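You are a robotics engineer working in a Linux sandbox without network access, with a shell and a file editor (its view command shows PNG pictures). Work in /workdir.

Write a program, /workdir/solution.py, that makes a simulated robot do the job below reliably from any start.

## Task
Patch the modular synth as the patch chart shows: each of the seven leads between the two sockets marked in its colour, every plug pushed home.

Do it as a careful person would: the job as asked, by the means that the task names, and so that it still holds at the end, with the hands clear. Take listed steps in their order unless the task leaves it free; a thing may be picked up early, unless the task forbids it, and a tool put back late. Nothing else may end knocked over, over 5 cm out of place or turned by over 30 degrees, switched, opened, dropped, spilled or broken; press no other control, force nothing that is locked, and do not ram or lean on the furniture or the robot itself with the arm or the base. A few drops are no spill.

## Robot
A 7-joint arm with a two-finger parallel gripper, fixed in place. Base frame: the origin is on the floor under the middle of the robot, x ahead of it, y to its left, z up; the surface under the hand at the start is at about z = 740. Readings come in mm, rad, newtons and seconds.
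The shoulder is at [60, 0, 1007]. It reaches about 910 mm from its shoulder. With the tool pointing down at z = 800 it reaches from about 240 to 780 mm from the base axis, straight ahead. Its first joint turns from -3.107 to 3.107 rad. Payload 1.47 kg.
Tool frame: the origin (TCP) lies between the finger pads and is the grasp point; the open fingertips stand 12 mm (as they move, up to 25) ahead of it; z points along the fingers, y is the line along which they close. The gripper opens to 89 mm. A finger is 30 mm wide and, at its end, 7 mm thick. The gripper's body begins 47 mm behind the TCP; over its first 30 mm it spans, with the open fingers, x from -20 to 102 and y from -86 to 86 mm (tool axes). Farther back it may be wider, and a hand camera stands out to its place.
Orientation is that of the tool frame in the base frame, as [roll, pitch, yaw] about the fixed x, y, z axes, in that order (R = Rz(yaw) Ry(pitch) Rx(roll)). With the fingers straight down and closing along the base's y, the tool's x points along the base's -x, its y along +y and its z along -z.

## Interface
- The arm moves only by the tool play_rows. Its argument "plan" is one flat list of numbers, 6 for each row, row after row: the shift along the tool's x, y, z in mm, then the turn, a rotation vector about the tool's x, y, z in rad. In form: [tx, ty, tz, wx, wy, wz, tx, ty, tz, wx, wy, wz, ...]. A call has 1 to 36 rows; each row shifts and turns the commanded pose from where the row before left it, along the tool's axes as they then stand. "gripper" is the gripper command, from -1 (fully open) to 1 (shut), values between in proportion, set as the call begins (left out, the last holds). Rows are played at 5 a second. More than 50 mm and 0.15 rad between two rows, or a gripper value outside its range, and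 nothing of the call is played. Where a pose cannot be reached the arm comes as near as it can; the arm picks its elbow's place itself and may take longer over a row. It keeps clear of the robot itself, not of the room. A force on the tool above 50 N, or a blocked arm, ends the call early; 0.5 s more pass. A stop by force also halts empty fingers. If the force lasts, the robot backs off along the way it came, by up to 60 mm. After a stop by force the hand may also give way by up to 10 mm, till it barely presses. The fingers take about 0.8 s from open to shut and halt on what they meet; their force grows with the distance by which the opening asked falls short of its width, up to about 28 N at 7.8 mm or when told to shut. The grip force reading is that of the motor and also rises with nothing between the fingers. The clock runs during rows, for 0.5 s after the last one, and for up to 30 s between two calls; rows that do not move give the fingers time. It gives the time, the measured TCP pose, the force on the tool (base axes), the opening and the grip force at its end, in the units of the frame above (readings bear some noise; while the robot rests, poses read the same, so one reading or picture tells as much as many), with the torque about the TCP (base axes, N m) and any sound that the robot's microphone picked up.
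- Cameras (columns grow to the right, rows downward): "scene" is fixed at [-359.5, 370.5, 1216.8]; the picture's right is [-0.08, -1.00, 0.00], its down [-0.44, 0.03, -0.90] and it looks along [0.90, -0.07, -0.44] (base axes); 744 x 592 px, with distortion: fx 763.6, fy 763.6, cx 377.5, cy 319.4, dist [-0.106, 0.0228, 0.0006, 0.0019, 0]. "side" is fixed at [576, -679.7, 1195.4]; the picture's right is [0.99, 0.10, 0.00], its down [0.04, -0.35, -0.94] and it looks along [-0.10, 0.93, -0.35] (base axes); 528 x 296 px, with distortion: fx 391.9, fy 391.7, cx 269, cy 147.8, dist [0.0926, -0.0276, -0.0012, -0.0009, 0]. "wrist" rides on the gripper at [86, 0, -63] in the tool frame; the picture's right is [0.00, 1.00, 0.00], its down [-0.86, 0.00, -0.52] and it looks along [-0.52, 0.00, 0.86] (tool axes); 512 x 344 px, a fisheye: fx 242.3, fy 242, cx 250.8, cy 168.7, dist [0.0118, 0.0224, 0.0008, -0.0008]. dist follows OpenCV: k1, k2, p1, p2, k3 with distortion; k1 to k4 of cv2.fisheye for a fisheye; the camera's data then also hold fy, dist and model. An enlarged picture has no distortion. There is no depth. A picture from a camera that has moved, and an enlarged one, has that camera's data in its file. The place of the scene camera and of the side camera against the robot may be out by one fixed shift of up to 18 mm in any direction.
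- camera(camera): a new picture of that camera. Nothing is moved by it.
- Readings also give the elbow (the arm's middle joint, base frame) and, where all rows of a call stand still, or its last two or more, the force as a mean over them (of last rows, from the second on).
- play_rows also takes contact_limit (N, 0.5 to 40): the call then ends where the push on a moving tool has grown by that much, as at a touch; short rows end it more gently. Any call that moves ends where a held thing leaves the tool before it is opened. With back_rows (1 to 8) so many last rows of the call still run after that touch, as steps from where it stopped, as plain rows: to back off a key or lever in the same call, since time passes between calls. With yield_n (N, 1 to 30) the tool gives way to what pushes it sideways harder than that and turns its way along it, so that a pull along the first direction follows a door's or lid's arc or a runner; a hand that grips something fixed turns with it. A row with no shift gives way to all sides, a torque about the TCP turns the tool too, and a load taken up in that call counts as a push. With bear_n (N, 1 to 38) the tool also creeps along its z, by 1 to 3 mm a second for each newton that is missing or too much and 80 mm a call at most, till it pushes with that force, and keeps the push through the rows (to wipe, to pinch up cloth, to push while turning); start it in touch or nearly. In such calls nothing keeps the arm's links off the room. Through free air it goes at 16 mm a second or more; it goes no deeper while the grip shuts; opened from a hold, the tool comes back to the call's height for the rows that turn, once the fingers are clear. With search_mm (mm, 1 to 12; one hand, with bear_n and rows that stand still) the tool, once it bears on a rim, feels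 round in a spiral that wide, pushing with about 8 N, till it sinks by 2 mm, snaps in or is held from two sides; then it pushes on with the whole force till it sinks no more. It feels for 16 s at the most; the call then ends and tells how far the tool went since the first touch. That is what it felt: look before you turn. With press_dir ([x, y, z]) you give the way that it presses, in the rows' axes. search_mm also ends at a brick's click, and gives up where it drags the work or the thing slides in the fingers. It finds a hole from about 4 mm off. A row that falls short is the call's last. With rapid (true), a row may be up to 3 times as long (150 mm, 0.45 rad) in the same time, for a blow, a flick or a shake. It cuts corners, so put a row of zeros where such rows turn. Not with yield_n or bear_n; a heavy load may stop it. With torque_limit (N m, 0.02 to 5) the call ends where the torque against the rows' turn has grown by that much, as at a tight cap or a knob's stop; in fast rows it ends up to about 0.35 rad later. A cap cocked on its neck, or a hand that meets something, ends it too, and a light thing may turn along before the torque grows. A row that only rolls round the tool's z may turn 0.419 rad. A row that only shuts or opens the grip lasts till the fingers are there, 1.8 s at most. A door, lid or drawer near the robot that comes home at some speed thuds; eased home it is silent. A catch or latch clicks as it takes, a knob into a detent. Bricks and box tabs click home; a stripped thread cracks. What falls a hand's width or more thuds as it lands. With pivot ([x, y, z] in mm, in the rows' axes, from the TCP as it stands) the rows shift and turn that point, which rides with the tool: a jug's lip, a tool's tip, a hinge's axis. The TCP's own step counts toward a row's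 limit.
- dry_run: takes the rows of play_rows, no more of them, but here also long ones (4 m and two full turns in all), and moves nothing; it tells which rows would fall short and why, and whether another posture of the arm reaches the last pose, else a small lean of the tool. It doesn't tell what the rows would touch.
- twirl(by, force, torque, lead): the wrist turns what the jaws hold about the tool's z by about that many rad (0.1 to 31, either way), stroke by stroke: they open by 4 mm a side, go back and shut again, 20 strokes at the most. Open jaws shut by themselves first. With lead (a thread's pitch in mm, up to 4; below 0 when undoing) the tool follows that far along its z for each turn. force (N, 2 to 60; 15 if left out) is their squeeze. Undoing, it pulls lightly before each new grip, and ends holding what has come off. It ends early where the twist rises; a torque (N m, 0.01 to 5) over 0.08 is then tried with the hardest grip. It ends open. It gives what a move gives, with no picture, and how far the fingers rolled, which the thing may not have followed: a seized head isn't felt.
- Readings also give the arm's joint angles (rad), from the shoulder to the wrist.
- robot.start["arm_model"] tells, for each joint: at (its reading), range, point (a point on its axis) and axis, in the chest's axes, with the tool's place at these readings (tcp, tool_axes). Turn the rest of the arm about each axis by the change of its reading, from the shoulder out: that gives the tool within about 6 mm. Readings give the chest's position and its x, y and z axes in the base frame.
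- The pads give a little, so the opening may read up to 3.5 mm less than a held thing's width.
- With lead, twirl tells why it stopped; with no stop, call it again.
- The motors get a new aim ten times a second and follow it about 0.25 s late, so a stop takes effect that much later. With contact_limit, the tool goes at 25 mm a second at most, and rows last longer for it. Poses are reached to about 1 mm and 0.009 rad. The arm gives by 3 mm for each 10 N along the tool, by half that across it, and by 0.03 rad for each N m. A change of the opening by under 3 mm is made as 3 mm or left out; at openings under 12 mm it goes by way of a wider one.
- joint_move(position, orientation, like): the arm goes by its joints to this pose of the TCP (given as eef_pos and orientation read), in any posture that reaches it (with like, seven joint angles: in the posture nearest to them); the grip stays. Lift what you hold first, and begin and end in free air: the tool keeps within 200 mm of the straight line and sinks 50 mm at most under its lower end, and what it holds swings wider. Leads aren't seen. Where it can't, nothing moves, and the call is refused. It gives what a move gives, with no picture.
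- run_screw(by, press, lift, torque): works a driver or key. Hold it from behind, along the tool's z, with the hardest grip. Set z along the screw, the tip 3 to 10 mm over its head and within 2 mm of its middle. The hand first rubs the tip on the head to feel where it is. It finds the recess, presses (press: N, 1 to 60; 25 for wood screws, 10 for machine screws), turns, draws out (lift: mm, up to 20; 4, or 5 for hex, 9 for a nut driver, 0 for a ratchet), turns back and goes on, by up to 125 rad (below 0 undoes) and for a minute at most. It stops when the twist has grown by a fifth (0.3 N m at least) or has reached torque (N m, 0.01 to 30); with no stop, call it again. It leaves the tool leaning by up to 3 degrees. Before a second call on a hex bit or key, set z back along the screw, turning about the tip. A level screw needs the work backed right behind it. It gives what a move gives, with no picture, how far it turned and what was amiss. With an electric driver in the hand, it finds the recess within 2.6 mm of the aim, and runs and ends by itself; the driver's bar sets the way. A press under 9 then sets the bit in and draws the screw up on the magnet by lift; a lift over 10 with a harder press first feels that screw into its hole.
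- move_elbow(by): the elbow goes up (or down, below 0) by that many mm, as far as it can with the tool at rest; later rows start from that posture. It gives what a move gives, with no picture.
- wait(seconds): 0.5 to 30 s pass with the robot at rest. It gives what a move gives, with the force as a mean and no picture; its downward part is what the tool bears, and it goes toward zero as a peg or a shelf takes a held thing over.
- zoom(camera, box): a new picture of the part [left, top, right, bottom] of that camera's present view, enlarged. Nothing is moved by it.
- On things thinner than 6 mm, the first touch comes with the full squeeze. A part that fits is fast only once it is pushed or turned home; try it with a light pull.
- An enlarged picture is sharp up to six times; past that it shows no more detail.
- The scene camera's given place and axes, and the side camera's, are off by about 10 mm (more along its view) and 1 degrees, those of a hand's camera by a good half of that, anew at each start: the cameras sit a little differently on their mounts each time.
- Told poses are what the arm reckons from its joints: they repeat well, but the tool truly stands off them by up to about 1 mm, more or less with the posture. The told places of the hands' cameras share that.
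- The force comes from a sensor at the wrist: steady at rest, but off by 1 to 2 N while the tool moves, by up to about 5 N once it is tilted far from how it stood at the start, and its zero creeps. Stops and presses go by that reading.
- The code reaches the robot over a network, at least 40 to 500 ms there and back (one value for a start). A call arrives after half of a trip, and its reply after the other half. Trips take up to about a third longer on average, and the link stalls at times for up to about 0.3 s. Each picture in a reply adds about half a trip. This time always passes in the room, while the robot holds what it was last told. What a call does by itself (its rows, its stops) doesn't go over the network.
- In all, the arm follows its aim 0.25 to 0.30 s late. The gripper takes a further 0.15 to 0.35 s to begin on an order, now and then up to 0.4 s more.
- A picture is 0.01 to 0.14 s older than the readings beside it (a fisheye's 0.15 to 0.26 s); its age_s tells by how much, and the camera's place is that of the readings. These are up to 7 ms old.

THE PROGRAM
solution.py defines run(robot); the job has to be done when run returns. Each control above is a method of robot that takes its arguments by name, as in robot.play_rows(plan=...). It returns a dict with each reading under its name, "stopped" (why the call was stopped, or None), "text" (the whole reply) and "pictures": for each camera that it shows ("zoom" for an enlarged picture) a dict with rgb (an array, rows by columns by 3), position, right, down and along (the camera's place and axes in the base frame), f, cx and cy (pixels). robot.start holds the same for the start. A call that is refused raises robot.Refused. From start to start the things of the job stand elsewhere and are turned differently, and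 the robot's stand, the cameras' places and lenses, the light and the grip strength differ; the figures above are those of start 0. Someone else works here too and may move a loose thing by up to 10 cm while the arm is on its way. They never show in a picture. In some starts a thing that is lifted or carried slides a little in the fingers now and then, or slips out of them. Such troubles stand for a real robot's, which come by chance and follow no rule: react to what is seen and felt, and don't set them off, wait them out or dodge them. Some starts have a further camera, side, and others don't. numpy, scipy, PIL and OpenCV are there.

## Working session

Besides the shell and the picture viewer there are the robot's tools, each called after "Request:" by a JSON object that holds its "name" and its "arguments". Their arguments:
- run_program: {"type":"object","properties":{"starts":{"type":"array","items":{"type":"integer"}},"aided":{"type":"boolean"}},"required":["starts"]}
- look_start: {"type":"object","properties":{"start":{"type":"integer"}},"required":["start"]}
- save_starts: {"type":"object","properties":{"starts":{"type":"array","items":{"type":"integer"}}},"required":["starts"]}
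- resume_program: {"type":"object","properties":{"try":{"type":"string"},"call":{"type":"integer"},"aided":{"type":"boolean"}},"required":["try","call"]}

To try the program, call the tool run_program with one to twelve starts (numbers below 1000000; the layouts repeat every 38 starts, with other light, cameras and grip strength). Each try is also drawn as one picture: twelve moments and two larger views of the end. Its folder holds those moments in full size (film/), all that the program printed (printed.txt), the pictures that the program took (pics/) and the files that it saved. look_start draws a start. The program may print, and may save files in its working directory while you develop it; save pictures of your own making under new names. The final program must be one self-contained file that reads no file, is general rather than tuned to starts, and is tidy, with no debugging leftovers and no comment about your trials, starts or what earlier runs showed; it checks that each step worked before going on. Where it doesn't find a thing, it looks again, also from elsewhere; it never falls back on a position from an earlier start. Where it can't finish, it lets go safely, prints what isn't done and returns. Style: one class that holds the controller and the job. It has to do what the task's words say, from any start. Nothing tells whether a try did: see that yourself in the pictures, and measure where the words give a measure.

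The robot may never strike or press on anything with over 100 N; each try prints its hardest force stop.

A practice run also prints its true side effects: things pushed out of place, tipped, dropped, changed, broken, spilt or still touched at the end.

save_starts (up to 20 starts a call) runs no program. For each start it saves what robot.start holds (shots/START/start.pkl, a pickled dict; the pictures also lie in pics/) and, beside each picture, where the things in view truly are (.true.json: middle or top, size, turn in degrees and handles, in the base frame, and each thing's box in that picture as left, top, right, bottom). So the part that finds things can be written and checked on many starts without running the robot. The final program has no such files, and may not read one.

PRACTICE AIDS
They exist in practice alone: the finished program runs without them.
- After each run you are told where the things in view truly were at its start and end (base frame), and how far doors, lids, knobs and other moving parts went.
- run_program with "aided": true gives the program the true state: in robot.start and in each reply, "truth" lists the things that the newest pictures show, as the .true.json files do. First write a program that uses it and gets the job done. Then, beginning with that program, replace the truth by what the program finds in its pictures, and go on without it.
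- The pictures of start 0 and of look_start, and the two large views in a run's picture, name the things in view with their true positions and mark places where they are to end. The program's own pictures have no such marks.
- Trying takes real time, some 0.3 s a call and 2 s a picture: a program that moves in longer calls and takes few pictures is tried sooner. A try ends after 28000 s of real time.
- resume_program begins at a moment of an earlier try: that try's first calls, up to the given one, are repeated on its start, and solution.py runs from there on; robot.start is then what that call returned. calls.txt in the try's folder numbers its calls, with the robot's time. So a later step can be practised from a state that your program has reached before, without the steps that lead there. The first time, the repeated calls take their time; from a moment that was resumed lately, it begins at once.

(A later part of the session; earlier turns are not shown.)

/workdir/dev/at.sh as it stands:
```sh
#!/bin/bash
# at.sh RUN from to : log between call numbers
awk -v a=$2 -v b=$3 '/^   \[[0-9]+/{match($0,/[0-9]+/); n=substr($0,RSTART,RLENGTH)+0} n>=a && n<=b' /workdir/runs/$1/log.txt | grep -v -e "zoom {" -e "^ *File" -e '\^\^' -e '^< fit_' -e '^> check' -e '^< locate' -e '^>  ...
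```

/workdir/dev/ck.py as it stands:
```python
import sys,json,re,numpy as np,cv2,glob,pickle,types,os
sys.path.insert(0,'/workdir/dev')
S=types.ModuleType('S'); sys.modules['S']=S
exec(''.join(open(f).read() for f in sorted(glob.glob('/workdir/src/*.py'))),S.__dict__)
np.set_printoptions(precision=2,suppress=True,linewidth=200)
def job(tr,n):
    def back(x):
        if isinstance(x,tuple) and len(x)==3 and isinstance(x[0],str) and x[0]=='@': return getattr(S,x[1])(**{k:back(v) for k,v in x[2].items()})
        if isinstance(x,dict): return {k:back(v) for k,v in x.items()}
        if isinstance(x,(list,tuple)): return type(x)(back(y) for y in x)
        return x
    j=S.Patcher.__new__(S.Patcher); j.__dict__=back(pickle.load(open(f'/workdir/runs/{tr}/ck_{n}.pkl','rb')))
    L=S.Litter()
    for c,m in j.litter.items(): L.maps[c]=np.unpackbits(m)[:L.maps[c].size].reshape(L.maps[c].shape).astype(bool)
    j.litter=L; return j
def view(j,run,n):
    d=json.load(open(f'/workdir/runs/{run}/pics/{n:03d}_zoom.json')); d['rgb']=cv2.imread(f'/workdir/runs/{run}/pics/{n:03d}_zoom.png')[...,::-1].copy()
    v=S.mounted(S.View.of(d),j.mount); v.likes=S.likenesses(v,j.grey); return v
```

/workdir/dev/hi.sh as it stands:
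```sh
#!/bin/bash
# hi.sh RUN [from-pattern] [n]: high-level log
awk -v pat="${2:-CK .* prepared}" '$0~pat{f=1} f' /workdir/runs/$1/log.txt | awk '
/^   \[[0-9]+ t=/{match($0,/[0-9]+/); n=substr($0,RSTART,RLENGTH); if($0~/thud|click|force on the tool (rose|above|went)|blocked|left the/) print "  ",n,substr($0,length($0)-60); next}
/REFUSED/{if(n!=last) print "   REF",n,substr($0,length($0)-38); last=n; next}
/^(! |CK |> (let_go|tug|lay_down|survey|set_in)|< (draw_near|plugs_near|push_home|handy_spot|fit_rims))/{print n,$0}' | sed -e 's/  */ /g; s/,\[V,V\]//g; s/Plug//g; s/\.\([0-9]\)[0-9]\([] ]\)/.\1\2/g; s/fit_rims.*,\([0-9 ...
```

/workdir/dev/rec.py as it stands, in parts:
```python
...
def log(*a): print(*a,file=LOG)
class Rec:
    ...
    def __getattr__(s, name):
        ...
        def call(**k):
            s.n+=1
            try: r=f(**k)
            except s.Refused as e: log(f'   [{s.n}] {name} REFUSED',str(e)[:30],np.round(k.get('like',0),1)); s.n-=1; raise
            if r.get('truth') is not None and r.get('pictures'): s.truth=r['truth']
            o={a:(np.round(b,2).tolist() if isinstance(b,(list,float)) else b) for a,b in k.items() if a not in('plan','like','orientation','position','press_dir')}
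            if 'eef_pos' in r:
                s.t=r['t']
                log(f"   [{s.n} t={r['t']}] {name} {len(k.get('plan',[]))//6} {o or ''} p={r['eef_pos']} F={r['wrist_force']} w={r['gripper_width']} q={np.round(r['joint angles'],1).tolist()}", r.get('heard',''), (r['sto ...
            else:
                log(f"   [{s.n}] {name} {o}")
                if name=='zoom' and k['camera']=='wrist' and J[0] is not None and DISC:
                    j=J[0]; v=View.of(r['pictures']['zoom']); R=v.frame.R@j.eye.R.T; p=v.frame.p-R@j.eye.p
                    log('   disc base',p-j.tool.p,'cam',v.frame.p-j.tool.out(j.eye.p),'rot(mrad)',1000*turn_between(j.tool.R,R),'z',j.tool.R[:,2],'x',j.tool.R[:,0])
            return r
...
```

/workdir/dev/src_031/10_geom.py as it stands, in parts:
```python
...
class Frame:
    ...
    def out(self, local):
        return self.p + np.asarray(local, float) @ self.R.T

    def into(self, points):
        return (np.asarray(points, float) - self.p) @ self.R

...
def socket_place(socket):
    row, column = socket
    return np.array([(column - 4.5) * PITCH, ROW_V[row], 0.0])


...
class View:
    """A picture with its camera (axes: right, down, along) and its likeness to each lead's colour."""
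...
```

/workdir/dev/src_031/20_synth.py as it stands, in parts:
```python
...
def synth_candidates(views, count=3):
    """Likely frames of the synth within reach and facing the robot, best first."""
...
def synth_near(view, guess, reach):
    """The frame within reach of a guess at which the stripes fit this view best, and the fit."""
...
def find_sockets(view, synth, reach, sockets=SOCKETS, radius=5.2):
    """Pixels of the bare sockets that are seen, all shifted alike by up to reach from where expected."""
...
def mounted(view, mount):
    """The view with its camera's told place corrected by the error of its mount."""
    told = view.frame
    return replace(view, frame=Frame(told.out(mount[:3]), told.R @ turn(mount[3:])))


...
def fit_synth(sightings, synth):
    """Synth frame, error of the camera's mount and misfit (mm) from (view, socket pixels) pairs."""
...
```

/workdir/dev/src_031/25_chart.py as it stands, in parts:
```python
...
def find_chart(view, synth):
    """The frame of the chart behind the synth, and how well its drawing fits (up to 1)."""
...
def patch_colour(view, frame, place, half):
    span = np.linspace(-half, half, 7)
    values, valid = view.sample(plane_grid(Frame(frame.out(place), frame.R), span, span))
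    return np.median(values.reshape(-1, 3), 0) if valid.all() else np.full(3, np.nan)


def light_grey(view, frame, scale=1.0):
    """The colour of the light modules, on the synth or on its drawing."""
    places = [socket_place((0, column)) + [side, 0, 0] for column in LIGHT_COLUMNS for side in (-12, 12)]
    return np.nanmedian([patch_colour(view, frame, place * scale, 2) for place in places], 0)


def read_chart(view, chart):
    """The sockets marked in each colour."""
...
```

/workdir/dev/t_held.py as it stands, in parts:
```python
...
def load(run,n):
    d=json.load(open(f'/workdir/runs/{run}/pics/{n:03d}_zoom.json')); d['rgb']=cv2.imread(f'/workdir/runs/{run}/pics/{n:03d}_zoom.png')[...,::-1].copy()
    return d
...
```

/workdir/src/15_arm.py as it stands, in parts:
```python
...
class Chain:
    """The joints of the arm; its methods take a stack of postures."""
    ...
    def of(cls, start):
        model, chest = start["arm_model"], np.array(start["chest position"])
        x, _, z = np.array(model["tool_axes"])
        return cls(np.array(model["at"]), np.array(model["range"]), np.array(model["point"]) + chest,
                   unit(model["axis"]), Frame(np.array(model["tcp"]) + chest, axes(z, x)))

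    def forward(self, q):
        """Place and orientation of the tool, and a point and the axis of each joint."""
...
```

View /workdir/dev/out/m.png

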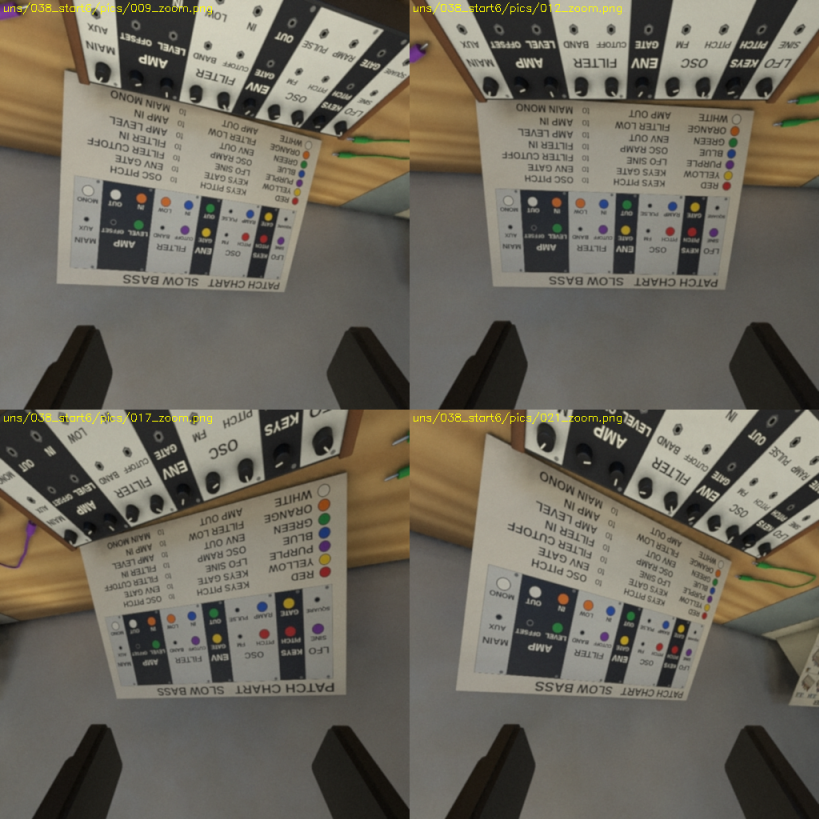

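```bash
cd /workdir/dev; cat > t20.py <<'EOF'
from ck import *
def raw(run,n):
    d=json.load(open(f'/workdir/runs/{run}/pics/{n:03d}_zoom.json')); d['rgb']=cv2.imread(f'/workdir/runs/{run}/pics/{n:03d}_zoom.png')[...,::-1].copy(); return S.View.of(d)
st=pickle.load(open('/workdir/shots/6/start.pkl','rb'))
g=S.synth_candidates([S.View.of(st['pictures'][n]) for n in('scene','wrist')],1)[0]
v=raw('038_start6',5); g=S.synth_near(v,g,60)[0]; f=S.find_sockets(v,g,10); synth,mount,mis=S.fit_synth([(v,f)],g); print(synth.p,mis)
for n in (9,12,17,21):
    v=S.mounted(raw('038_start6',n),mount); c,fit=S.find_chart(v,synth); print(n,fit,synth.into(c.p),S.read_chart(v,c))
    grey=S.light_grey(v,c,S.CHART_SCALE)
    for s in S.SOCKETS:
        col=S.patch_colour(v,c,S.socket_place(s)*S.CHART_SCALE,2)/grey
        if n==12: print(s,col)
EOF
python3 t20.py; cd ..; Q=1 dev/at.sh 038_start2 212 238; ls runs/038_start2/*.jpg
```

```text
[520.55 302.76 793.58] 0.03204994384313968
9 0.9138075212182758 [  7.71 233.16  99.4 ] {'white': [(0, 0), (0, 8), (0, 9), (1, 3)], 'yellow': [(0, 1), (1, 4)], 'blue': [(0, 2), (0, 5)], 'green': [(0, 4), (1, 7)], 'orange': [(0, 6), (0, 7)], 'purple': [(1, 0), (1, 5)], 'red': [(1, 1), (1, 2)]}
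12 0.9152939226015185 [  7.12 234.52  99.68] {'white': [(0, 0), (0, 8), (0, 9), (1, 6), (1, 9)], 'yellow': [(0, 1), (1, 4)], 'blue': [(0, 2), (0, 5)], 'green': [(0, 4), (1, 7)], 'orange': [(0, 6), (0, 7)], 'purple': [(1, 0), (1, 5)], 'red': [(1, 1), (1, 2)]}
(0, 0) [0.53 0.53 0.51]
(0, 1) [1.12 0.94 0.21]
(0, 2) [0.24 0.43 0.92]
(0, 3) [0.48 0.48 0.5 ]
(0, 4) [0.26 0.75 0.4 ]
(0, 5) [0.25 0.45 0.98]
(0, 6) [1.13 0.61 0.3 ]
(0, 7) [1.13 0.61 0.29]
(0, 8) [1.14 1.13 1.11]
(0, 9) [1.13 1.12 1.09]
(1, 0) [0.56 0.3  0.75]
(1, 1) [0.91 0.25 0.25]
(1, 2) [0.93 0.26 0.26]
(1, 3) [0.48 0.47 0.47]
(1, 4) [1.16 0.98 0.28]
(1, 5) [0.61 0.35 0.84]
(1, 6) [0.49 0.5  0.51]
(1, 7) [0.28 0.75 0.41]
(1, 8) [0.4  0.4  0.44]
(1, 9) [0.55 0.56 0.56]
17 0.9193190632876396 [  7.9  237.3   99.46] {'yellow': [(0, 1), (1, 4)], 'blue': [(0, 2), (0, 5)], 'white': [(0, 3), (0, 8), (0, 9), (1, 6), (1, 9)], 'green': [(0, 4), (1, 7)], 'orange': [(0, 6), (0, 7)], 'purple': [(1, 0), (1, 5)], 'red': [(1, 1), (1, 2)]}
21 0.9117578623099318 [  7.74 231.11  99.69] {'white': [(0, 0), (0, 8), (0, 9), (1, 3)], 'yellow': [(0, 1), (1, 4)], 'blue': [(0, 2), (0, 5)], 'green': [(0, 4), (1, 7)], 'orange': [(0, 6), (0, 7)], 'purple': [(1, 0), (1, 5)], 'red': [(1, 1), (1, 2)]}
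 [212] joint_move REFUSED it found no way there; nothing [ 1. 0.2 -0.1 2.9 1.3 -1.1 0.3]
 [212] r 4 p=[411.5 52.6 884.9] F=[-0.1 -0.2 0.1] w=10.8 q=[-0.6 -0.5 1.0 2.7 2.9 -0.0 -1.5] 
 [213] joint_move REFUSED it found no way there; nothing [ 1. 0.5 -0.1 2.9 1.4 -1.2 0.3]
 [213] joint_move REFUSED it found no way there; nothing [ 1. 0.3 -0.1 2.9 1.3 -1.1 0.3]
 [213] r 5 p=[411.5 52.6 884.9] F=[-0.2 -0.2 0.1] w=10.8 q=[-0.6 -0.5 1.0 2.7 2.9 -0.0 -1.5] 
 [214] joint_move REFUSED it found no way there; nothing [ 1. 0.5 -0.1 2.9 1.4 -1.2 0.3]
 [214] r 5 p=[411.5 52.6 884.9] F=[-0.3 -0.2 0.1] w=10.8 q=[-0.6 -0.5 1.0 2.7 2.9 -0.0 -1.5] 
 [215] joint_move REFUSED it found no way there; nothing [ 1.1 0.6 -0.1 2.8 1.4 -1.3 0.3]
 [215] r 6 p=[411.5 52.6 884.8] F=[-0.1 -0.2 -0.1] w=10.8 q=[-0.6 -0.5 1.0 2.7 2.9 -0.0 -1.5] 
 [216] r 8 p=[411.5 52.6 884.9] F=[-0.2 -0.1 0.1] w=10.8 q=[-0.6 -0.5 1.0 2.7 2.9 -0.0 -1.5] 
 [217] r 8 p=[411.5 52.6 884.9] F=[-0.1 -0.1 0.1] w=10.8 q=[-0.6 -0.5 1.0 2.7 2.9 -0.0 -1.5] 
 [218] r 8 p=[411.5 52.6 884.9] F=[-0.2 -0.1 0.0] w=10.8 q=[-0.6 -0.5 1.0 2.7 2.9 -0.0 -1.5] 
< bring [[1,0],-0.47]
> set_in purple [1,0] -0.47
< check_held True held Plug([-13.18 0.58 28. ],[-0.96 -0.01 0.28])
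 [220] r 8 p=[411.5 52.6 884.8] F=[-0.1 -0.3 0.1] w=10.8 q=[-0.6 -0.5 1.0 2.7 2.9 -0.0 -1.5] 
 [221] r 8 p=[411.5 52.6 884.9] F=[0.0 -0.2 0.0] w=10.8 q=[-0.6 -0.5 1.0 2.7 2.9 -0.0 -1.5] 
 [222] r 8 p=[411.5 52.6 884.9] F=[-0.2 -0.2 0.0] w=10.8 q=[-0.6 -0.5 1.0 2.7 2.9 -0.0 -1.5] 
> find_socket [1,0]
< find_socket [478.48 18.38 793.03]
< check_held True held Plug([-13.06 0.61 27.98],[-0.96 -0.01 0.28])
 [225] r 8 p=[411.5 52.6 884.9] F=[-0.2 -0.2 0.1] w=10.8 q=[-0.6 -0.5 1.0 2.7 2.9 -0.0 -1.5] 
 [226] r 8 p=[411.5 52.6 884.9] F=[0.1 0.0 0.0] w=10.8 q=[-0.6 -0.5 1.0 2.7 2.9 -0.0 -1.5] 
 [227] r 8 p=[411.5 52.6 884.9] F=[0.0 -0.2 -0.1] w=10.8 q=[-0.6 -0.5 1.0 2.7 2.9 -0.0 -1.5] 
 [228] r 8 {lim: 3.0} p=[411.6 52.4 876.2] F=[-0.4 0.1 0.3] w=10.8 q=[-0.6 -0.5 1.1 2.7 2.9 -0.0 -1.6] 
 [229] r 36 {lim: 8} p=[412.4 50.6 840.8] F=[-0.2 0.2 0.4] w=10.8 q=[-0.8 -0.6 1.3 2.8 3.0 0.1 -1.5] 
 [230] r 23 {lim: 8} p=[413.4 50.2 819.1] F=[-0.8 1.5 3.1] w=10.8 q=[-1.0 -0.6 1.5 2.8 3.0 0.2 -1.4] 
< check_held True held Plug([-13.16 0.63 28.09],[-0.96 -0.01 0.28])
< set_in [478.48 18.38 793.03]
> push_home [1,0] [478.48 18.38 793.03] -0.47
 [232] r 3 {g: 0.6} p=[412.6 49.4 818.2] F=[0.0 1.4 1.7] w=17.5 q=[-1.0 -0.6 1.5 2.8 3.0 0.2 -1.4] 
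 [233] r 8 p=[413.0 49.4 818.5] F=[-1.4 1.7 1.8] w=18.0 q=[-1.0 -0.6 1.5 2.8 3.0 0.2 -1.4] 
 [234] r 8 p=[413.7 49.1 819.1] F=[-1.5 1.4 1.9] w=18.0 q=[-1.0 -0.6 1.5 2.8 3.0 0.2 -1.4] 
 [235] r 8 p=[413.7 49.1 819.1] F=[-1.6 1.3 2.0] w=18.0 q=[-1.0 -0.6 1.5 2.8 3.0 0.2 -1.4] 
 [236] r 2 {g: 1.0} p=[414.3 49.5 818.5] F=[0.1 0.0 0.0] w=0.0 q=[-1.0 -0.6 1.5 2.8 3.0 0.2 -1.4] 
! push_home Failed: the plug did not stay in its socket
! plug_in Failed: the plug did not stay in its socket
> let_go purple
> release
 [237] r 3 {g: 0.51} p=[414.3 49.7 819.2] F=[-0.3 1.4 1.6] w=22.0 q=[-1.0 -0.6 1.5 2.8 3.0 0.2 -1.4] 
 [238] r 3 p=[406.8 50.0 848.4] F=[0.1 -0.1 0.0] w=22.0 q=[-0.7 -0.6 1.3 2.8 3.0 0.1 -1.5] 
runs/038_start2/d_0049_grasp.jpg
runs/038_start2/d_0119_let_go.jpg
runs/038_start2/d_0134_grasp.jpg
runs/038_start2/d_0179_withdraw.jpg
runs/038_start2/d_0198_grasp.jpg
runs/038_start2/d_0239_let_go.jpg
runs/038_start2/d_0256_grasp.jpg
runs/038_start2/d_0278_grasp.jpg
runs/038_start2/d_0319_let_go.jpg
```

```bash
cd /workdir/dev; cat > t21.py <<'EOF'
from ck import *
st=pickle.load(open('/workdir/shots/2/start.pkl','rb')); ch=S.Chain.of(st); print(ch.points, ch.limits)
import collections
def feats(q,ch):
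    p,R,pts,sp=ch.forward(np.array([q])); pts=pts[0]
    sh=pts[1]; el=pts[3]; wr=pts[5]; fl=pts[6]
    col=lambda x: np.hypot(*(x-ch.points[0])[:2])
    return f"tcp {p[0].round()} elbow {el.round()} wrist {wr.round()} wr_col {col(wr):.0f} fl_col {col(fl):.0f} wr_sh {np.linalg.norm(wr-sh):.0f}"
for s,qs in ((2,[[0.6,-0.4,-0.1,3.1,1.,-0.4,0.3],[0.8,-0.2,-0.1,3.,1.1,-0.6,0.3],[1.,0.5,-0.1,2.9,1.4,-1.2,0.3],[1.1,0.6,-0.1,2.8,1.4,-1.3,0.3],[-1,-0.1,0,2.8,-1.3,-0.6,-0.2],[-1.2,.7,0,2.4,-1.6,-1.3,0]]),(12,[[0.5,-0.4,-0.1,3.1,1.,-0.3,0.3],[1.,0.5,-0.,2.8,1.4,-1.3,0.2],[-1.3,-1.2,0.6,2.3,0.3,1.9,-1.6]])):
    ch=S.Chain.of(pickle.load(open(f'/workdir/shots/{s}/start.pkl','rb'))); print(s,ch.points[0],ch.points[1])
    for q in qs: print(q,feats(q,ch))
EOF
python3 t21.py; cd ..; Q=1 dev/at.sh 038_start2 198 212;  Q=1 dev/at.sh 038_start12 129 192 | grep -v "^<" | awk 'NR<45 || NR%3==0'
```

```text
[[  59.9    0.1 1007.1]
 [  59.9    0.1 1007.1]
 [  11.    48.9 1291.8]
 [  56.2   25.2 1303.7]
 [ 359.6 -144.2 1252.8]
 [ 359.6 -144.2 1252.8]
 [ 425.3 -182.4 1155.7]] [[-3.05  3.05]
 [-2.02  2.06]
 [-3.05  3.05]
 [-0.05  3.16]
 [-3.05  3.05]
 [-1.66  3.11]
 [-3.05  3.05]]
2 [  59.9    0.1 1007.1] [  59.9    0.1 1007.1]
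[0.6, -0.4, -0.1, 3.1, 1.0, -0.4, 0.3] tcp [402.  36. 874.] elbow [   8.  -41. 1297.] wrist [ 192.   73. 1021.] wr_col 151 fl_col 246 wr_sh 151
[0.8, -0.2, -0.1, 3.0, 1.1, -0.6, 0.3] tcp [420.  72. 883.] elbow [  59.   -9. 1305.] wrist [ 198.  117. 1008.] wr_col 181 fl_col 265 wr_sh 181
[1.0, 0.5, -0.1, 2.9, 1.4, -1.2, 0.3] tcp [396.   8. 872.] elbow [ 165.  154. 1239.] wrist [171. 134. 889.] wr_col 174 fl_col 236 wr_sh 211
[1.1, 0.6, -0.1, 2.8, 1.4, -1.3, 0.3] tcp [409.  67. 879.] elbow [ 159.  184. 1219.] wrist [170. 163. 869.] wr_col 197 fl_col 256 wr_sh 240
[-1, -0.1, 0, 2.8, -1.3, -0.6, -0.2] tcp [ 417. -195.  905.] elbow [  72.  -19. 1304.] wrist [ 189. -201. 1027.] wr_col 239 fl_col 306 wr_sh 240
[-1.2, 0.7, 0, 2.4, -1.6, -1.3, 0] tcp [ 414. -198.  865.] elbow [ 143. -213. 1197.] wrist [ 176. -299.  858.] wr_col 321 fl_col 335 wr_sh 353
12 [  59.9    0.  1007. ] [  59.9    0.  1007. ]
[0.5, -0.4, -0.1, 3.1, 1.0, -0.3, 0.3] tcp [393.  17. 856.] elbow [   4.  -36. 1297.] wrist [ 198.   59. 1020.] wr_col 151 fl_col 245 wr_sh 151
[1.0, 0.5, -0.0, 2.8, 1.4, -1.3, 0.2] tcp [411.  76. 889.] elbow [ 161.  157. 1239.] wrist [173. 176. 888.] wr_col 209 fl_col 261 wr_sh 240
[-1.3, -1.2, 0.6, 2.3, 0.3, 1.9, -1.6] tcp [ 248.  -44. 1092.] elbow [  20.  256. 1154.] wrist [ 254.   61. 1328.] wr_col 203 fl_col 220 wr_sh 380
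> bring purple
 [199] r 2 p=[331.0 -47.6 829.3] F=[0.1 0.0 -0.2] w=10.8 q=[-0.2 -0.5 -0.1 3.0 0.4 0.6 -0.5] 
< check_held True held Plug([-13.43 0.5 28.23],[-0.96 -0.01 0.28])
> entry Plug([-13.43 0.5 28.23],[-0.96 -0.01 0.28]) [1,0] 0.00
< entry [1.34,-0.47,[ 0.1 -0.1 -0. 2.3 0.1 1.2 0.4]..[ 1.1 0.6 -0.1 2.8 1.4 -1.3 0.3]]
 [201] r 2 p=[355.1 -65.8 869.4] F=[0.0 0.1 -0.3] w=10.8 q=[-0.3 -0.5 -0.1 2.8 0.3 0.8 -0.5] 
 [202] jm p=[424.4 46.2 901.4] F=[0.0 -0.1 0.1] w=10.8 q=[0.0 -0.1 0.0 2.3 0.2 1.2 0.4] 
 [203] jm p=[416.5 49.4 892.2] F=[-0.2 0.1 0.2] w=10.8 q=[0.2 -0.5 -0.2 2.9 0.6 0.4 0.4] 
 [204] joint_move REFUSED it found no way there; nothing [ 0.6 -0.4 -0.1 3.1 1. -0.4 0.3]
 [204] jm p=[415.1 50.4 889.8] F=[0.0 0.4 -0.1] w=10.8 q=[0.4 -0.5 -0.2 3.0 0.8 0.1 0.4] 
 [205] joint_move REFUSED it found no way there; nothing [ 0.6 -0.4 -0.1 3.1 1. -0.4 0.3]
 [205] jm p=[414.4 50.5 888.4] F=[-0.3 -0.1 0.3] w=10.8 q=[0.5 -0.5 -0.2 3.0 0.8 -0.1 0.4] 
 [206] joint_move REFUSED it found no way there; nothing [ 0.6 -0.4 -0.1 3.1 1. -0.4 0.3]
 [206] r 2 p=[412.6 51.7 887.1] F=[0.0 0.0 -0.1] w=10.8 q=[-0.2 -0.5 0.7 2.8 2.1 0.0 -0.7] 
 [207] joint_move REFUSED it found no way there; nothing [ 1. 0.5 -0.1 2.9 1.4 -1.2 0.3]
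 [207] joint_move REFUSED it found no way there; nothing [ 0.9 0. -0. 3. 1.2 -0.9 0.3]
 [207] joint_move REFUSED it found no way there; nothing [ 0.8 -0.2 -0.1 3. 1.1 -0.6 0.3]
 [207] joint_move REFUSED it found no way there; nothing [ 0.7 -0.3 -0.1 3.1 1.1 -0.5 0.3]
 [207] r 1 p=[412.3 51.1 886.6] F=[0.0 0.2 -0.1] w=10.8 q=[-0.4 -0.5 1.0 2.8 2.3 0.0 -0.8] 
 [208] joint_move REFUSED it found no way there; nothing [ 0.8 -0.2 -0.1 3. 1.1 -0.6 0.3]
 [208] r 1 p=[411.4 52.5 884.7] F=[0.3 0.0 -0.1] w=10.8 q=[-0.6 -0.6 1.0 2.7 2.9 -0.0 -1.6] 
 [209] joint_move REFUSED it found no way there; nothing [ 0.9 0. -0. 3. 1.2 -0.9 0.3]
 [209] joint_move REFUSED it found no way there; nothing [ 0.8 -0.1 -0. 3. 1.2 -0.8 0.3]
 [209] r 1 p=[411.5 52.6 884.8] F=[-0.3 -0.2 0.2] w=10.8 q=[-0.6 -0.5 1.0 2.7 2.9 -0.0 -1.5] 
 [210] joint_move REFUSED it found no way there; nothing [ 0.9 0. -0. 3. 1.2 -0.9 0.3]
 [210] r 2 p=[411.5 52.6 884.9] F=[-0.1 0.0 -0.1] w=10.8 q=[-0.6 -0.5 1.0 2.7 2.9 -0.0 -1.5] 
 [211] joint_move REFUSED it found no way there; nothing [ 1. 0.5 -0.1 2.9 1.4 -1.2 0.3]
 [211] joint_move REFUSED it found no way there; nothing [ 1. 0.2 -0.1 2.9 1.3 -1.1 0.3]
 [211] joint_move REFUSED it found no way there; nothing [ 0.9 0.1 -0.1 3. 1.3 -1. 0.3]
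 [211] r 3 p=[411.5 52.6 884.8] F=[0.0 -0.2 0.1] w=10.8 q=[-0.6 -0.5 1.0 2.7 2.9 -0.0 -1.5] 
 [212] joint_move REFUSED it found no way there; nothing [ 1. 0.2 -0.1 2.9 1.3 -1.1 0.3]
 [212] r 4 p=[411.5 52.6 884.9] F=[-0.1 -0.2 0.1] w=10.8 q=[-0.6 -0.5 1.0 2.7 2.9 -0.0 -1.5] 
 [129] r 2 p=[340.4 -49.9 870.9] F=[0.4 -0.3 -0.5] w=10.2 q=[0.2 -0.3 0.0 2.7 -0.6 1.1 1.2] 
 [130] jm p=[430.0 12.9 901.5] F=[0.7 -0.4 -0.9] w=10.2 q=[-0.0 -0.0 -0.0 2.3 0.2 1.2 0.4] 
 [131] jm p=[419.0 19.7 892.3] F=[-0.2 -1.1 0.9] w=10.2 q=[0.1 -0.5 -0.2 2.9 0.6 0.5 0.4] 
 [132] joint_move REFUSED it found no way there; nothing [ 0.5 -0.4 -0.1 3.1 1. -0.3 0.3]
 [132] jm p=[416.3 21.5 890.2] F=[-0.1 -1.4 1.2] w=10.2 q=[0.3 -0.5 -0.2 3.0 0.8 0.1 0.4] 
 [133] joint_move REFUSED it found no way there; nothing [ 0.5 -0.4 -0.1 3.1 1. -0.3 0.3]
 [133] jm p=[415.7 22.3 889.0] F=[-0.3 -1.6 1.3] w=10.2 q=[0.4 -0.5 -0.1 3.0 0.9 -0.1 0.4] 
 [134] joint_move REFUSED it found no way there; nothing [ 0.5 -0.4 -0.1 3.1 1. -0.3 0.3]
 [134] r 2 p=[414.4 22.7 887.6] F=[-0.6 -1.6 1.5] w=10.2 q=[-0.3 -0.5 0.7 2.8 2.1 -0.0 -0.7] 
 [135] joint_move REFUSED it found no way there; nothing [ 0.9 0.4 -0. 2.9 1.4 -1.2 0.3]
 [135] joint_move REFUSED it found no way there; nothing [ 0.8 0. -0. 3. 1.3 -0.9 0.3]
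 [135] joint_move REFUSED it found no way there; nothing [ 0.7 -0.2 -0. 3. 1.2 -0.6 0.3]
 [135] joint_move REFUSED it found no way there; nothing [ 0.6 -0.3 -0. 3.1 1.1 -0.5 0.3]
 [135] r 1 p=[412.2 24.0 886.2] F=[-0.7 -1.1 1.7] w=10.2 q=[-0.5 -0.6 1.0 2.8 2.3 0.0 -0.8] 
 [136] joint_move REFUSED it found no way there; nothing [ 0.7 -0.2 -0. 3. 1.2 -0.6 0.3]
 [136] r 1 p=[412.3 24.1 886.0] F=[-0.7 -2.4 1.4] w=10.2 q=[-0.6 -0.6 1.0 2.7 2.8 -0.0 -1.3] 
 [137] joint_move REFUSED it found no way there; nothing [ 0.8 0. -0. 3. 1.3 -0.9 0.3]
 [137] joint_move REFUSED it found no way there; nothing [ 0.7 -0.1 -0. 3. 1.2 -0.8 0.3]
 [137] r 1 p=[412.8 24.1 886.0] F=[-0.9 -1.7 1.8] w=10.2 q=[-0.6 -0.6 1.0 2.7 2.8 -0.0 -1.3] 
 [138] joint_move REFUSED it found no way there; nothing [ 0.8 0. -0. 3. 1.3 -0.9 0.3]
 [138] r 2 p=[412.8 24.1 886.1] F=[-0.8 -1.7 1.9] w=10.2 q=[-0.6 -0.6 1.0 2.7 2.8 -0.0 -1.3] 
 [139] joint_move REFUSED it found no way there; nothing [ 0.9 0.4 -0. 2.9 1.4 -1.2 0.3]
 [139] joint_move REFUSED it found no way there; nothing [ 0.9 0.2 -0. 2.9 1.4 -1.1 0.3]
 [139] joint_move REFUSED it found no way there; nothing [ 0.8 0.1 -0. 2.9 1.3 -1. 0.3]
 [139] r 3 p=[412.8 24.1 886.1] F=[-0.8 -1.6 2.0] w=10.2 q=[-0.6 -0.6 1.0 2.7 2.8 -0.0 -1.3] 
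 [140] joint_move REFUSED it found no way there; nothing [ 0.9 0.2 -0. 2.9 1.4 -1.1 0.3]
 [140] r 4 p=[412.8 24.1 886.1] F=[-0.8 -1.4 2.0] w=10.2 q=[-0.6 -0.6 1.0 2.7 2.8 -0.0 -1.3] 
 [141] joint_move REFUSED it found no way there; nothing [ 0.9 0.4 -0. 2.9 1.4 -1.2 0.3]
 [141] joint_move REFUSED it found no way there; nothing [ 0.9 0.3 -0. 2.9 1.4 -1.1 0.3]
 [141] r 4 p=[412.8 24.1 886.1] F=[-0.7 -1.6 1.9] w=10.2 q=[-0.6 -0.6 1.0 2.7 2.8 -0.0 -1.3] 
 [142] joint_move REFUSED it found no way there; nothing [ 0.9 0.4 -0. 2.9 1.4 -1.2 0.3]
 [142] r 5 p=[412.8 24.1 886.1] F=[-0.8 -1.6 1.7] w=10.2 q=[-0.6 -0.6 1.0 2.7 2.8 -0.0 -1.3] 
 [143] joint_move REFUSED it found no way there; nothing [ 1. 0.5 -0. 2.8 1.4 -1.3 0.2]
 [143] r 6 p=[412.8 24.1 886.1] F=[-1.0 -1.6 1.8] w=10.2 q=[-0.6 -0.6 1.0 2.7 2.8 -0.0 -1.3] 
 [144] r 8 p=[412.8 24.1 886.1] F=[-0.8 -1.5 1.9] w=10.2 q=[-0.6 -0.6 1.0 2.7 2.8 -0.0 -1.3] 
 [145] r 8 p=[412.8 24.1 886.1] F=[-0.9 -1.8 1.8] w=10.2 q=[-0.6 -0.6 1.0 2.7 2.8 -0.0 -1.3] 
 [146] r 8 p=[412.8 24.1 886.1] F=[-1.0 -1.5 1.9] w=10.2 q=[-0.6 -0.6 1.0 2.7 2.8 -0.0 -1.3] 
> set_in purple [1,0] -0.58
 [148] r 7 p=[412.8 24.0 886.0] F=[-1.0 -1.6 1.6] w=10.2 q=[-0.6 -0.6 1.1 2.7 2.8 -0.0 -1.3] 
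 [149] r 7 p=[412.8 24.5 884.9] F=[-0.8 -1.5 1.8] w=10.2 q=[-0.7 -0.6 1.1 2.7 2.8 -0.0 -1.3] 
 [150] r 7 p=[412.8 24.4 884.8] F=[-0.8 -1.6 1.7] w=10.2 q=[-0.7 -0.6 1.1 2.7 2.8 -0.0 -1.3] 
> find_socket [1,0]
 [153] r 7 p=[412.8 24.4 884.8] F=[-0.8 -1.5 1.8] w=10.2 q=[-0.7 -0.6 1.1 2.7 2.8 -0.0 -1.3] 
 [154] r 7 p=[412.8 24.4 884.8] F=[-1.1 -1.6 1.7] w=10.2 q=[-0.7 -0.6 1.1 2.7 2.8 -0.0 -1.3] 
 [155] r 7 p=[412.8 24.4 884.8] F=[-0.9 -1.6 1.8] w=10.2 q=[-0.7 -0.6 1.1 2.7 2.8 -0.0 -1.3] 
 [158] r 19 {lim: 8} p=[413.2 21.3 831.8] F=[-1.0 -1.8 3.2] w=10.2 q=[-1.0 -0.6 1.5 2.8 2.9 0.2 -1.3] STOP13
 [162] r 7 p=[413.3 21.2 836.9] F=[-0.7 -1.3 1.7] w=10.2 q=[-0.9 -0.6 1.4 2.8 2.9 0.1 -1.3] 
 [165] r 10 {lim: 8} p=[413.3 21.4 831.5] F=[-0.9 -1.3 2.2] w=10.2 q=[-1.0 -0.6 1.5 2.8 2.9 0.2 -1.3] STOP4
 [169] r 7 p=[413.6 21.0 836.6] F=[-1.0 -1.5 1.9] w=10.2 q=[-0.9 -0.7 1.4 2.8 2.9 0.1 -1.3] 
 [172] r 10 {lim: 8} p=[413.7 21.0 832.0] F=[-1.2 -1.6 3.0] w=10.2 q=[-1.0 -0.7 1.5 2.8 2.9 0.1 -1.2] STOP4
 [176] r 7 p=[414.1 20.8 836.7] F=[-1.1 -1.3 2.0] w=10.2 q=[-1.0 -0.7 1.5 2.8 3.0 0.1 -1.4] 
 [179] r 10 {lim: 8} p=[414.4 20.8 832.0] F=[-1.1 -1.6 2.5] w=10.2 q=[-1.0 -0.7 1.5 2.8 3.0 0.1 -1.3] STOP5
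 [183] r 7 p=[414.3 20.8 832.0] F=[-1.2 -1.5 2.2] w=10.2 q=[-1.0 -0.7 1.5 2.8 3.0 0.1 -1.3] 
 [186] r 10 {lim: 8} p=[414.1 20.6 831.9] F=[-1.4 -1.8 2.7] w=10.2 q=[-1.0 -0.7 1.5 2.8 3.0 0.1 -1.3] STOP5
 [190] r 7 p=[414.1 20.4 836.6] F=[-1.2 -1.5 1.7] w=10.2 q=[-1.0 -0.7 1.5 2.8 3.0 0.1 -1.4] STOP2
> let_go purple
 [191] r 1 p=[414.1 20.4 836.6] F=[-1.1 -1.4 2.0] w=10.2 q=[-1.0 -0.7 1.5 2.8 3.0 0.1 -1.4] 
 [192] r 3 {g: 0.51} p=[414.1 20.4 836.6] F=[-1.2 -1.3 2.1] w=22.1 q=[-1.0 -0.7 1.5 2.8 3.0 0.1 -1.4] 
```

View /workdir/runs/038_start12/film.png

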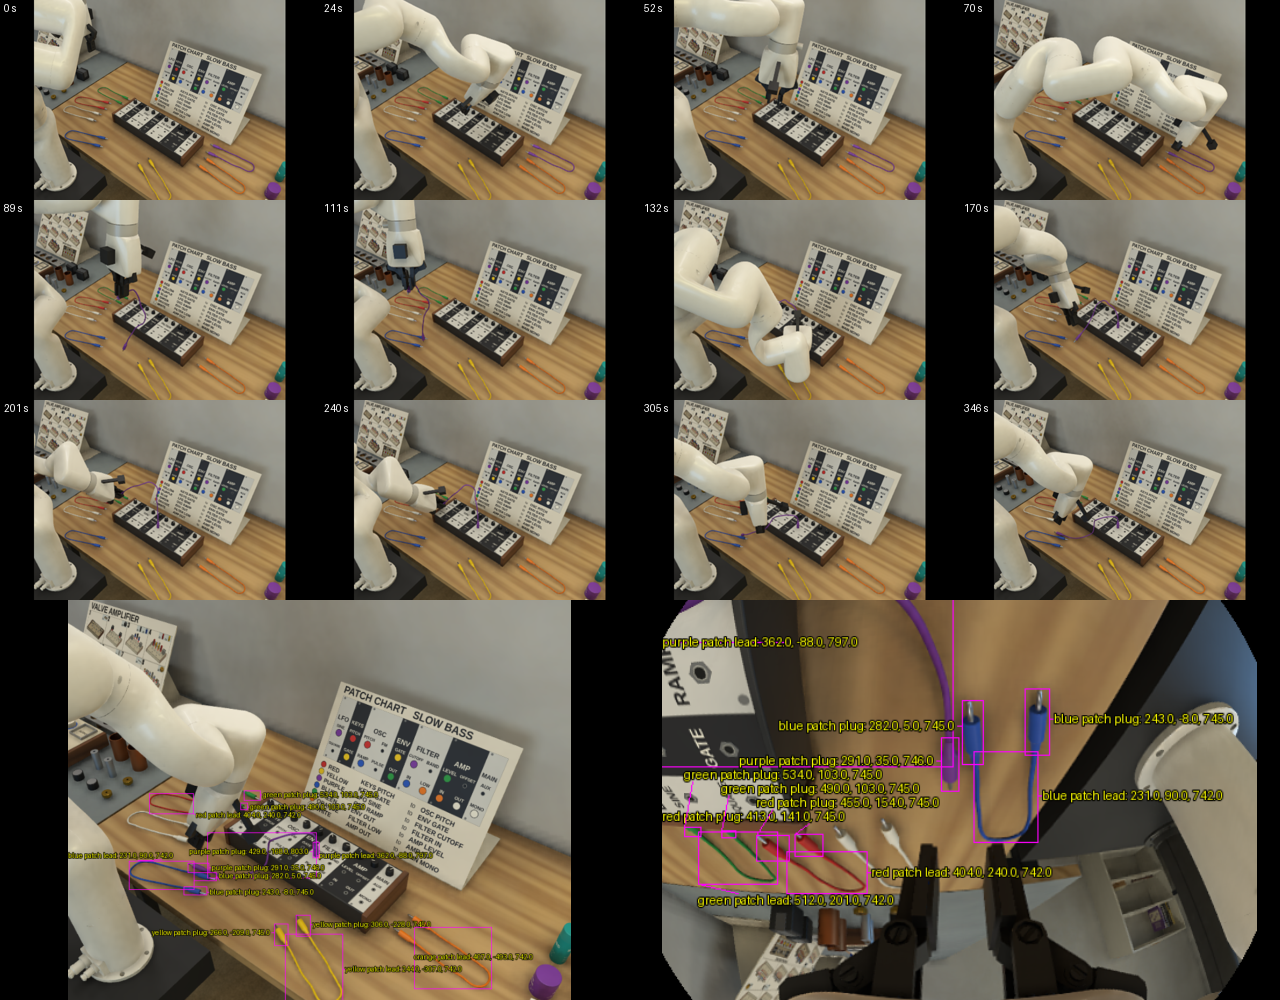

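```bash
cd /workdir/dev; cat > pk.py <<'EOF'
import re,sys,glob,numpy as np
for run in sorted(glob.glob(f'/workdir/runs/{sys.argv[1]}_*')):
    L=open(run+'/log.txt').read().splitlines(); out=[]; cur=None
    for l in L:
        if l.startswith('> set_in'): cur=[l.split(None,2)[2],0,re.search(r'\[(\d+)',last).group(1)]
        elif l.startswith('   ['): last=l
        if cur and "'contact_limit': 3.0" in l: cur[1]+=1
        if cur and (l.startswith('< set_in') or l.startswith('! set_in')):
            out.append(f"{cur[0].split()[0][:2]}{cur[0].split()[1].replace(',','')[1:3]}:{cur[1]}{'!' if l[0]=='!' else ''}"+(f"@{cur[2]}" if cur[1]>2 else '')); cur=None
    print(run[-11:],' '.join(out))
EOF
python3 pk.py 038; python3 pk.py 031; cd ..; echo; dev/hi.sh 038_start1 'CK .* yellow' 40; dev/hi.sh 038_start5 'CK .* blue' 50; head -3 runs/038_start2/calls.txt | cut -c1-400
```

```text
/038_start1 pu15:1 pu10:1 re11:1 re12:1 re12:1 ye14:1 ye01:1
038_start12 pu15:1 pu10:5!@146
038_start14 pu15:1 pu10:1 re11:1 re12:1 ye14:1 ye01:1 ye01:10!@398 ye01:1 gr17:1 gr04:1 bl05:1 bl02:1 or07:1 or06:1 wh08:1 wh09:1
/038_start2 pu15:6!@66 pu15:3@150 pu10:1 pu10:1
/038_start4 pu15:1 pu10:1 re11:1 re12:1 ye14:1 ye01:1 gr04:1 gr17:1 bl05:1 bl02:1 or07:1 or06:1 wh08:2 wh09:1
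/038_start5 pu15:1 pu10:1 re11:1 re12:1 ye14:1 ye01:1 gr04:1 gr17:1 bl05:1 bl02:1 or07:1
/038_start6 
/038_start8 pu15:1 pu10:1 re11:10!@171 re11:4@282 re12:1 ye14:1 ye01:1 gr04:1 gr17:1 bl05:1 bl02:1 or06:1 or07:1 wh08:1 wh09:1
/031_start0 pu15:1 pu10:1 re11:1 re12:1 ye14:1 ye01:1 gr04:1 gr17:1 bl05:1 bl02:1 or07:1 or06:1 wh08:1 wh09:1
/031_start1 pu15:1 pu10:1 pu10:1 pu10:1 re11:1 re12:1
031_start12 pu15:1
031_start14 pu15:1 pu10:1 re11:1 re12:1 ye14:1
/031_start2 pu15:1 pu10:1 re11:1 re12:0! re12:0!
/031_start3 pu15:1 pu10:1 re11:1 re12:1 ye14:1 ye01:1 gr04:1 gr17:1 bl05:1 bl02:1 or07:1 or06:1 wh08:1 wh09:1
/031_start5 pu15:1 pu10:1 re11:1 re12:1 ye14:1 ye01:1 gr04:1 gr17:1 bl02:1
/031_start8 pu15:1 pu10:1 re11:1 re12:1 ye14:1 ye01:1 gr04:1

 CK 395 yellow
403 < plugs_near [[([448.7 557.4 745.1],[ 0.9 0.1 -0.0])],[([453.7 547.6 745.3],[ 0.9 0.4 -0. ])],[([448.9 552.2 757.1],[ 0.8 0.2 -0.5 ])]]
405 < draw_near [([448.9 552.2 757.1],[ 0.8 0.2 -0.5 ]),Grip(68,-1,28,0)]
406 ! grasp Failed: the green plug is not where it was
406 ! take Failed: the green plug is not where it was
406 ! plug_in Failed: the green plug is not where it was
406 > let_go green
415 < plugs_near [[([448.2 557.5 745.3],[0.9 0.1 0. ])],[([453.2 547.3 745.3 ],[ 0.9 0.4 -0.0])]]
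418 < draw_near [([448.2 557.5 745.3],[0.9 0.1 0. ]),Grip(75,-1,28,-8)]
425 ! close_on Failed: the fingers did not close on the green plug's barrel
425 ! grasp Failed: the fingers did not close on the green plug's barrel
425 ! take Failed: the fingers did not close on the green plug's barrel
425 ! plug_in Failed: the fingers did not close on the green plug's barrel
425 > let_go green
434 < plugs_near [[([449.5 556.6 746.0],[0.9 0.1 0.0])],[([454.4 546.1 745.2],[ 0.9 0.4 -0. ])]]
436 < draw_near [([454.4 546.1 745.2],[ 0.9 0.4 -0. ]),Grip(75,-1,28,8)]
443 ! close_on Failed: the fingers did not close on the green plug's barrel
443 ! grasp Failed: the fingers did not close on the green plug's barrel
443 ! take Failed: the fingers did not close on the green plug's barrel
443 ! plug_in Failed: the fingers did not close on the green plug's barrel
443 > let_go green
445 CK 446 green
 CK 539 blue
545 < plugs_near [[([ 468.3 -388.5 745.6],[0.5 0.8 0.0])],[([ 411.6 -378.6 744.9],[-0.2 0.9 -0.0])],[([ 427.6 -467.4 742.5],[-0.1 -0.5 -0.8])]]
547 < draw_near [([ 411.6 -378.6 744.9],[-0.2 0.9 -0.0]),Grip(75,-1,28,0)]
   rims 1.2
572 > set_in orange [0,7] 0.54
   rims 1.7 1.5 1.4
590 < push_home True
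603 < plugs_near [[([ 355.4 -131.6 744.6],[-0.8 -0.2 -0.5])],[([ 355.0 -132.9 747.7],[-0.8 -0.2 -0.5])]]
605 < draw_near [([ 355.0 -132.9 747.7],[-0.8 -0.2 -0.5]),Grip(75,-1,28,-15)]
606 ! grasp Failed: the orange plug is not where it was
606 ! take Failed: the orange plug is not where it was
606 ! plug_in Failed: the orange plug is not where it was
606 > let_go orange
615 < plugs_near [[([ 354.7 -132.1 744.7],[-0.8 -0.2 -0.5])]]
617 < draw_near [([ 354.7 -132.1 744.7],[-0.8 -0.2 -0.5]),Grip(75,-1,28,0)]
623 ! close_on Failed: the fingers did not close on the orange plug's barrel
623 ! grasp Failed: the fingers did not close on the orange plug's barrel
623 ! take Failed: the fingers did not close on the orange plug's barrel
623 ! plug_in Failed: the fingers did not close on the orange plug's barrel
623 > let_go orange
632 < plugs_near [[([ 355.7 -132.7 744.6],[-0.8 -0.2 -0.4])]]
634 < draw_near [([ 355.7 -132.7 744.6],[-0.8 -0.2 -0.4]),Grip(75,-1,28,0)]
 640 row 2: the held thing left the tool; the commanded pose is 
640 ! close_on Failed: the fingers did not close on the orange plug's barrel
640 ! grasp Failed: the fingers did not close on the orange plug's barrel
640 ! take Failed: the fingers did not close on the orange plug's barrel
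640 ! plug_in Failed: the fingers did not close on the orange plug's barrel
640 > let_go orange
642 CK 643 orange
1 4.6 s joint_move
2 5.5 s play_rows
3 5.7 s zoom
```

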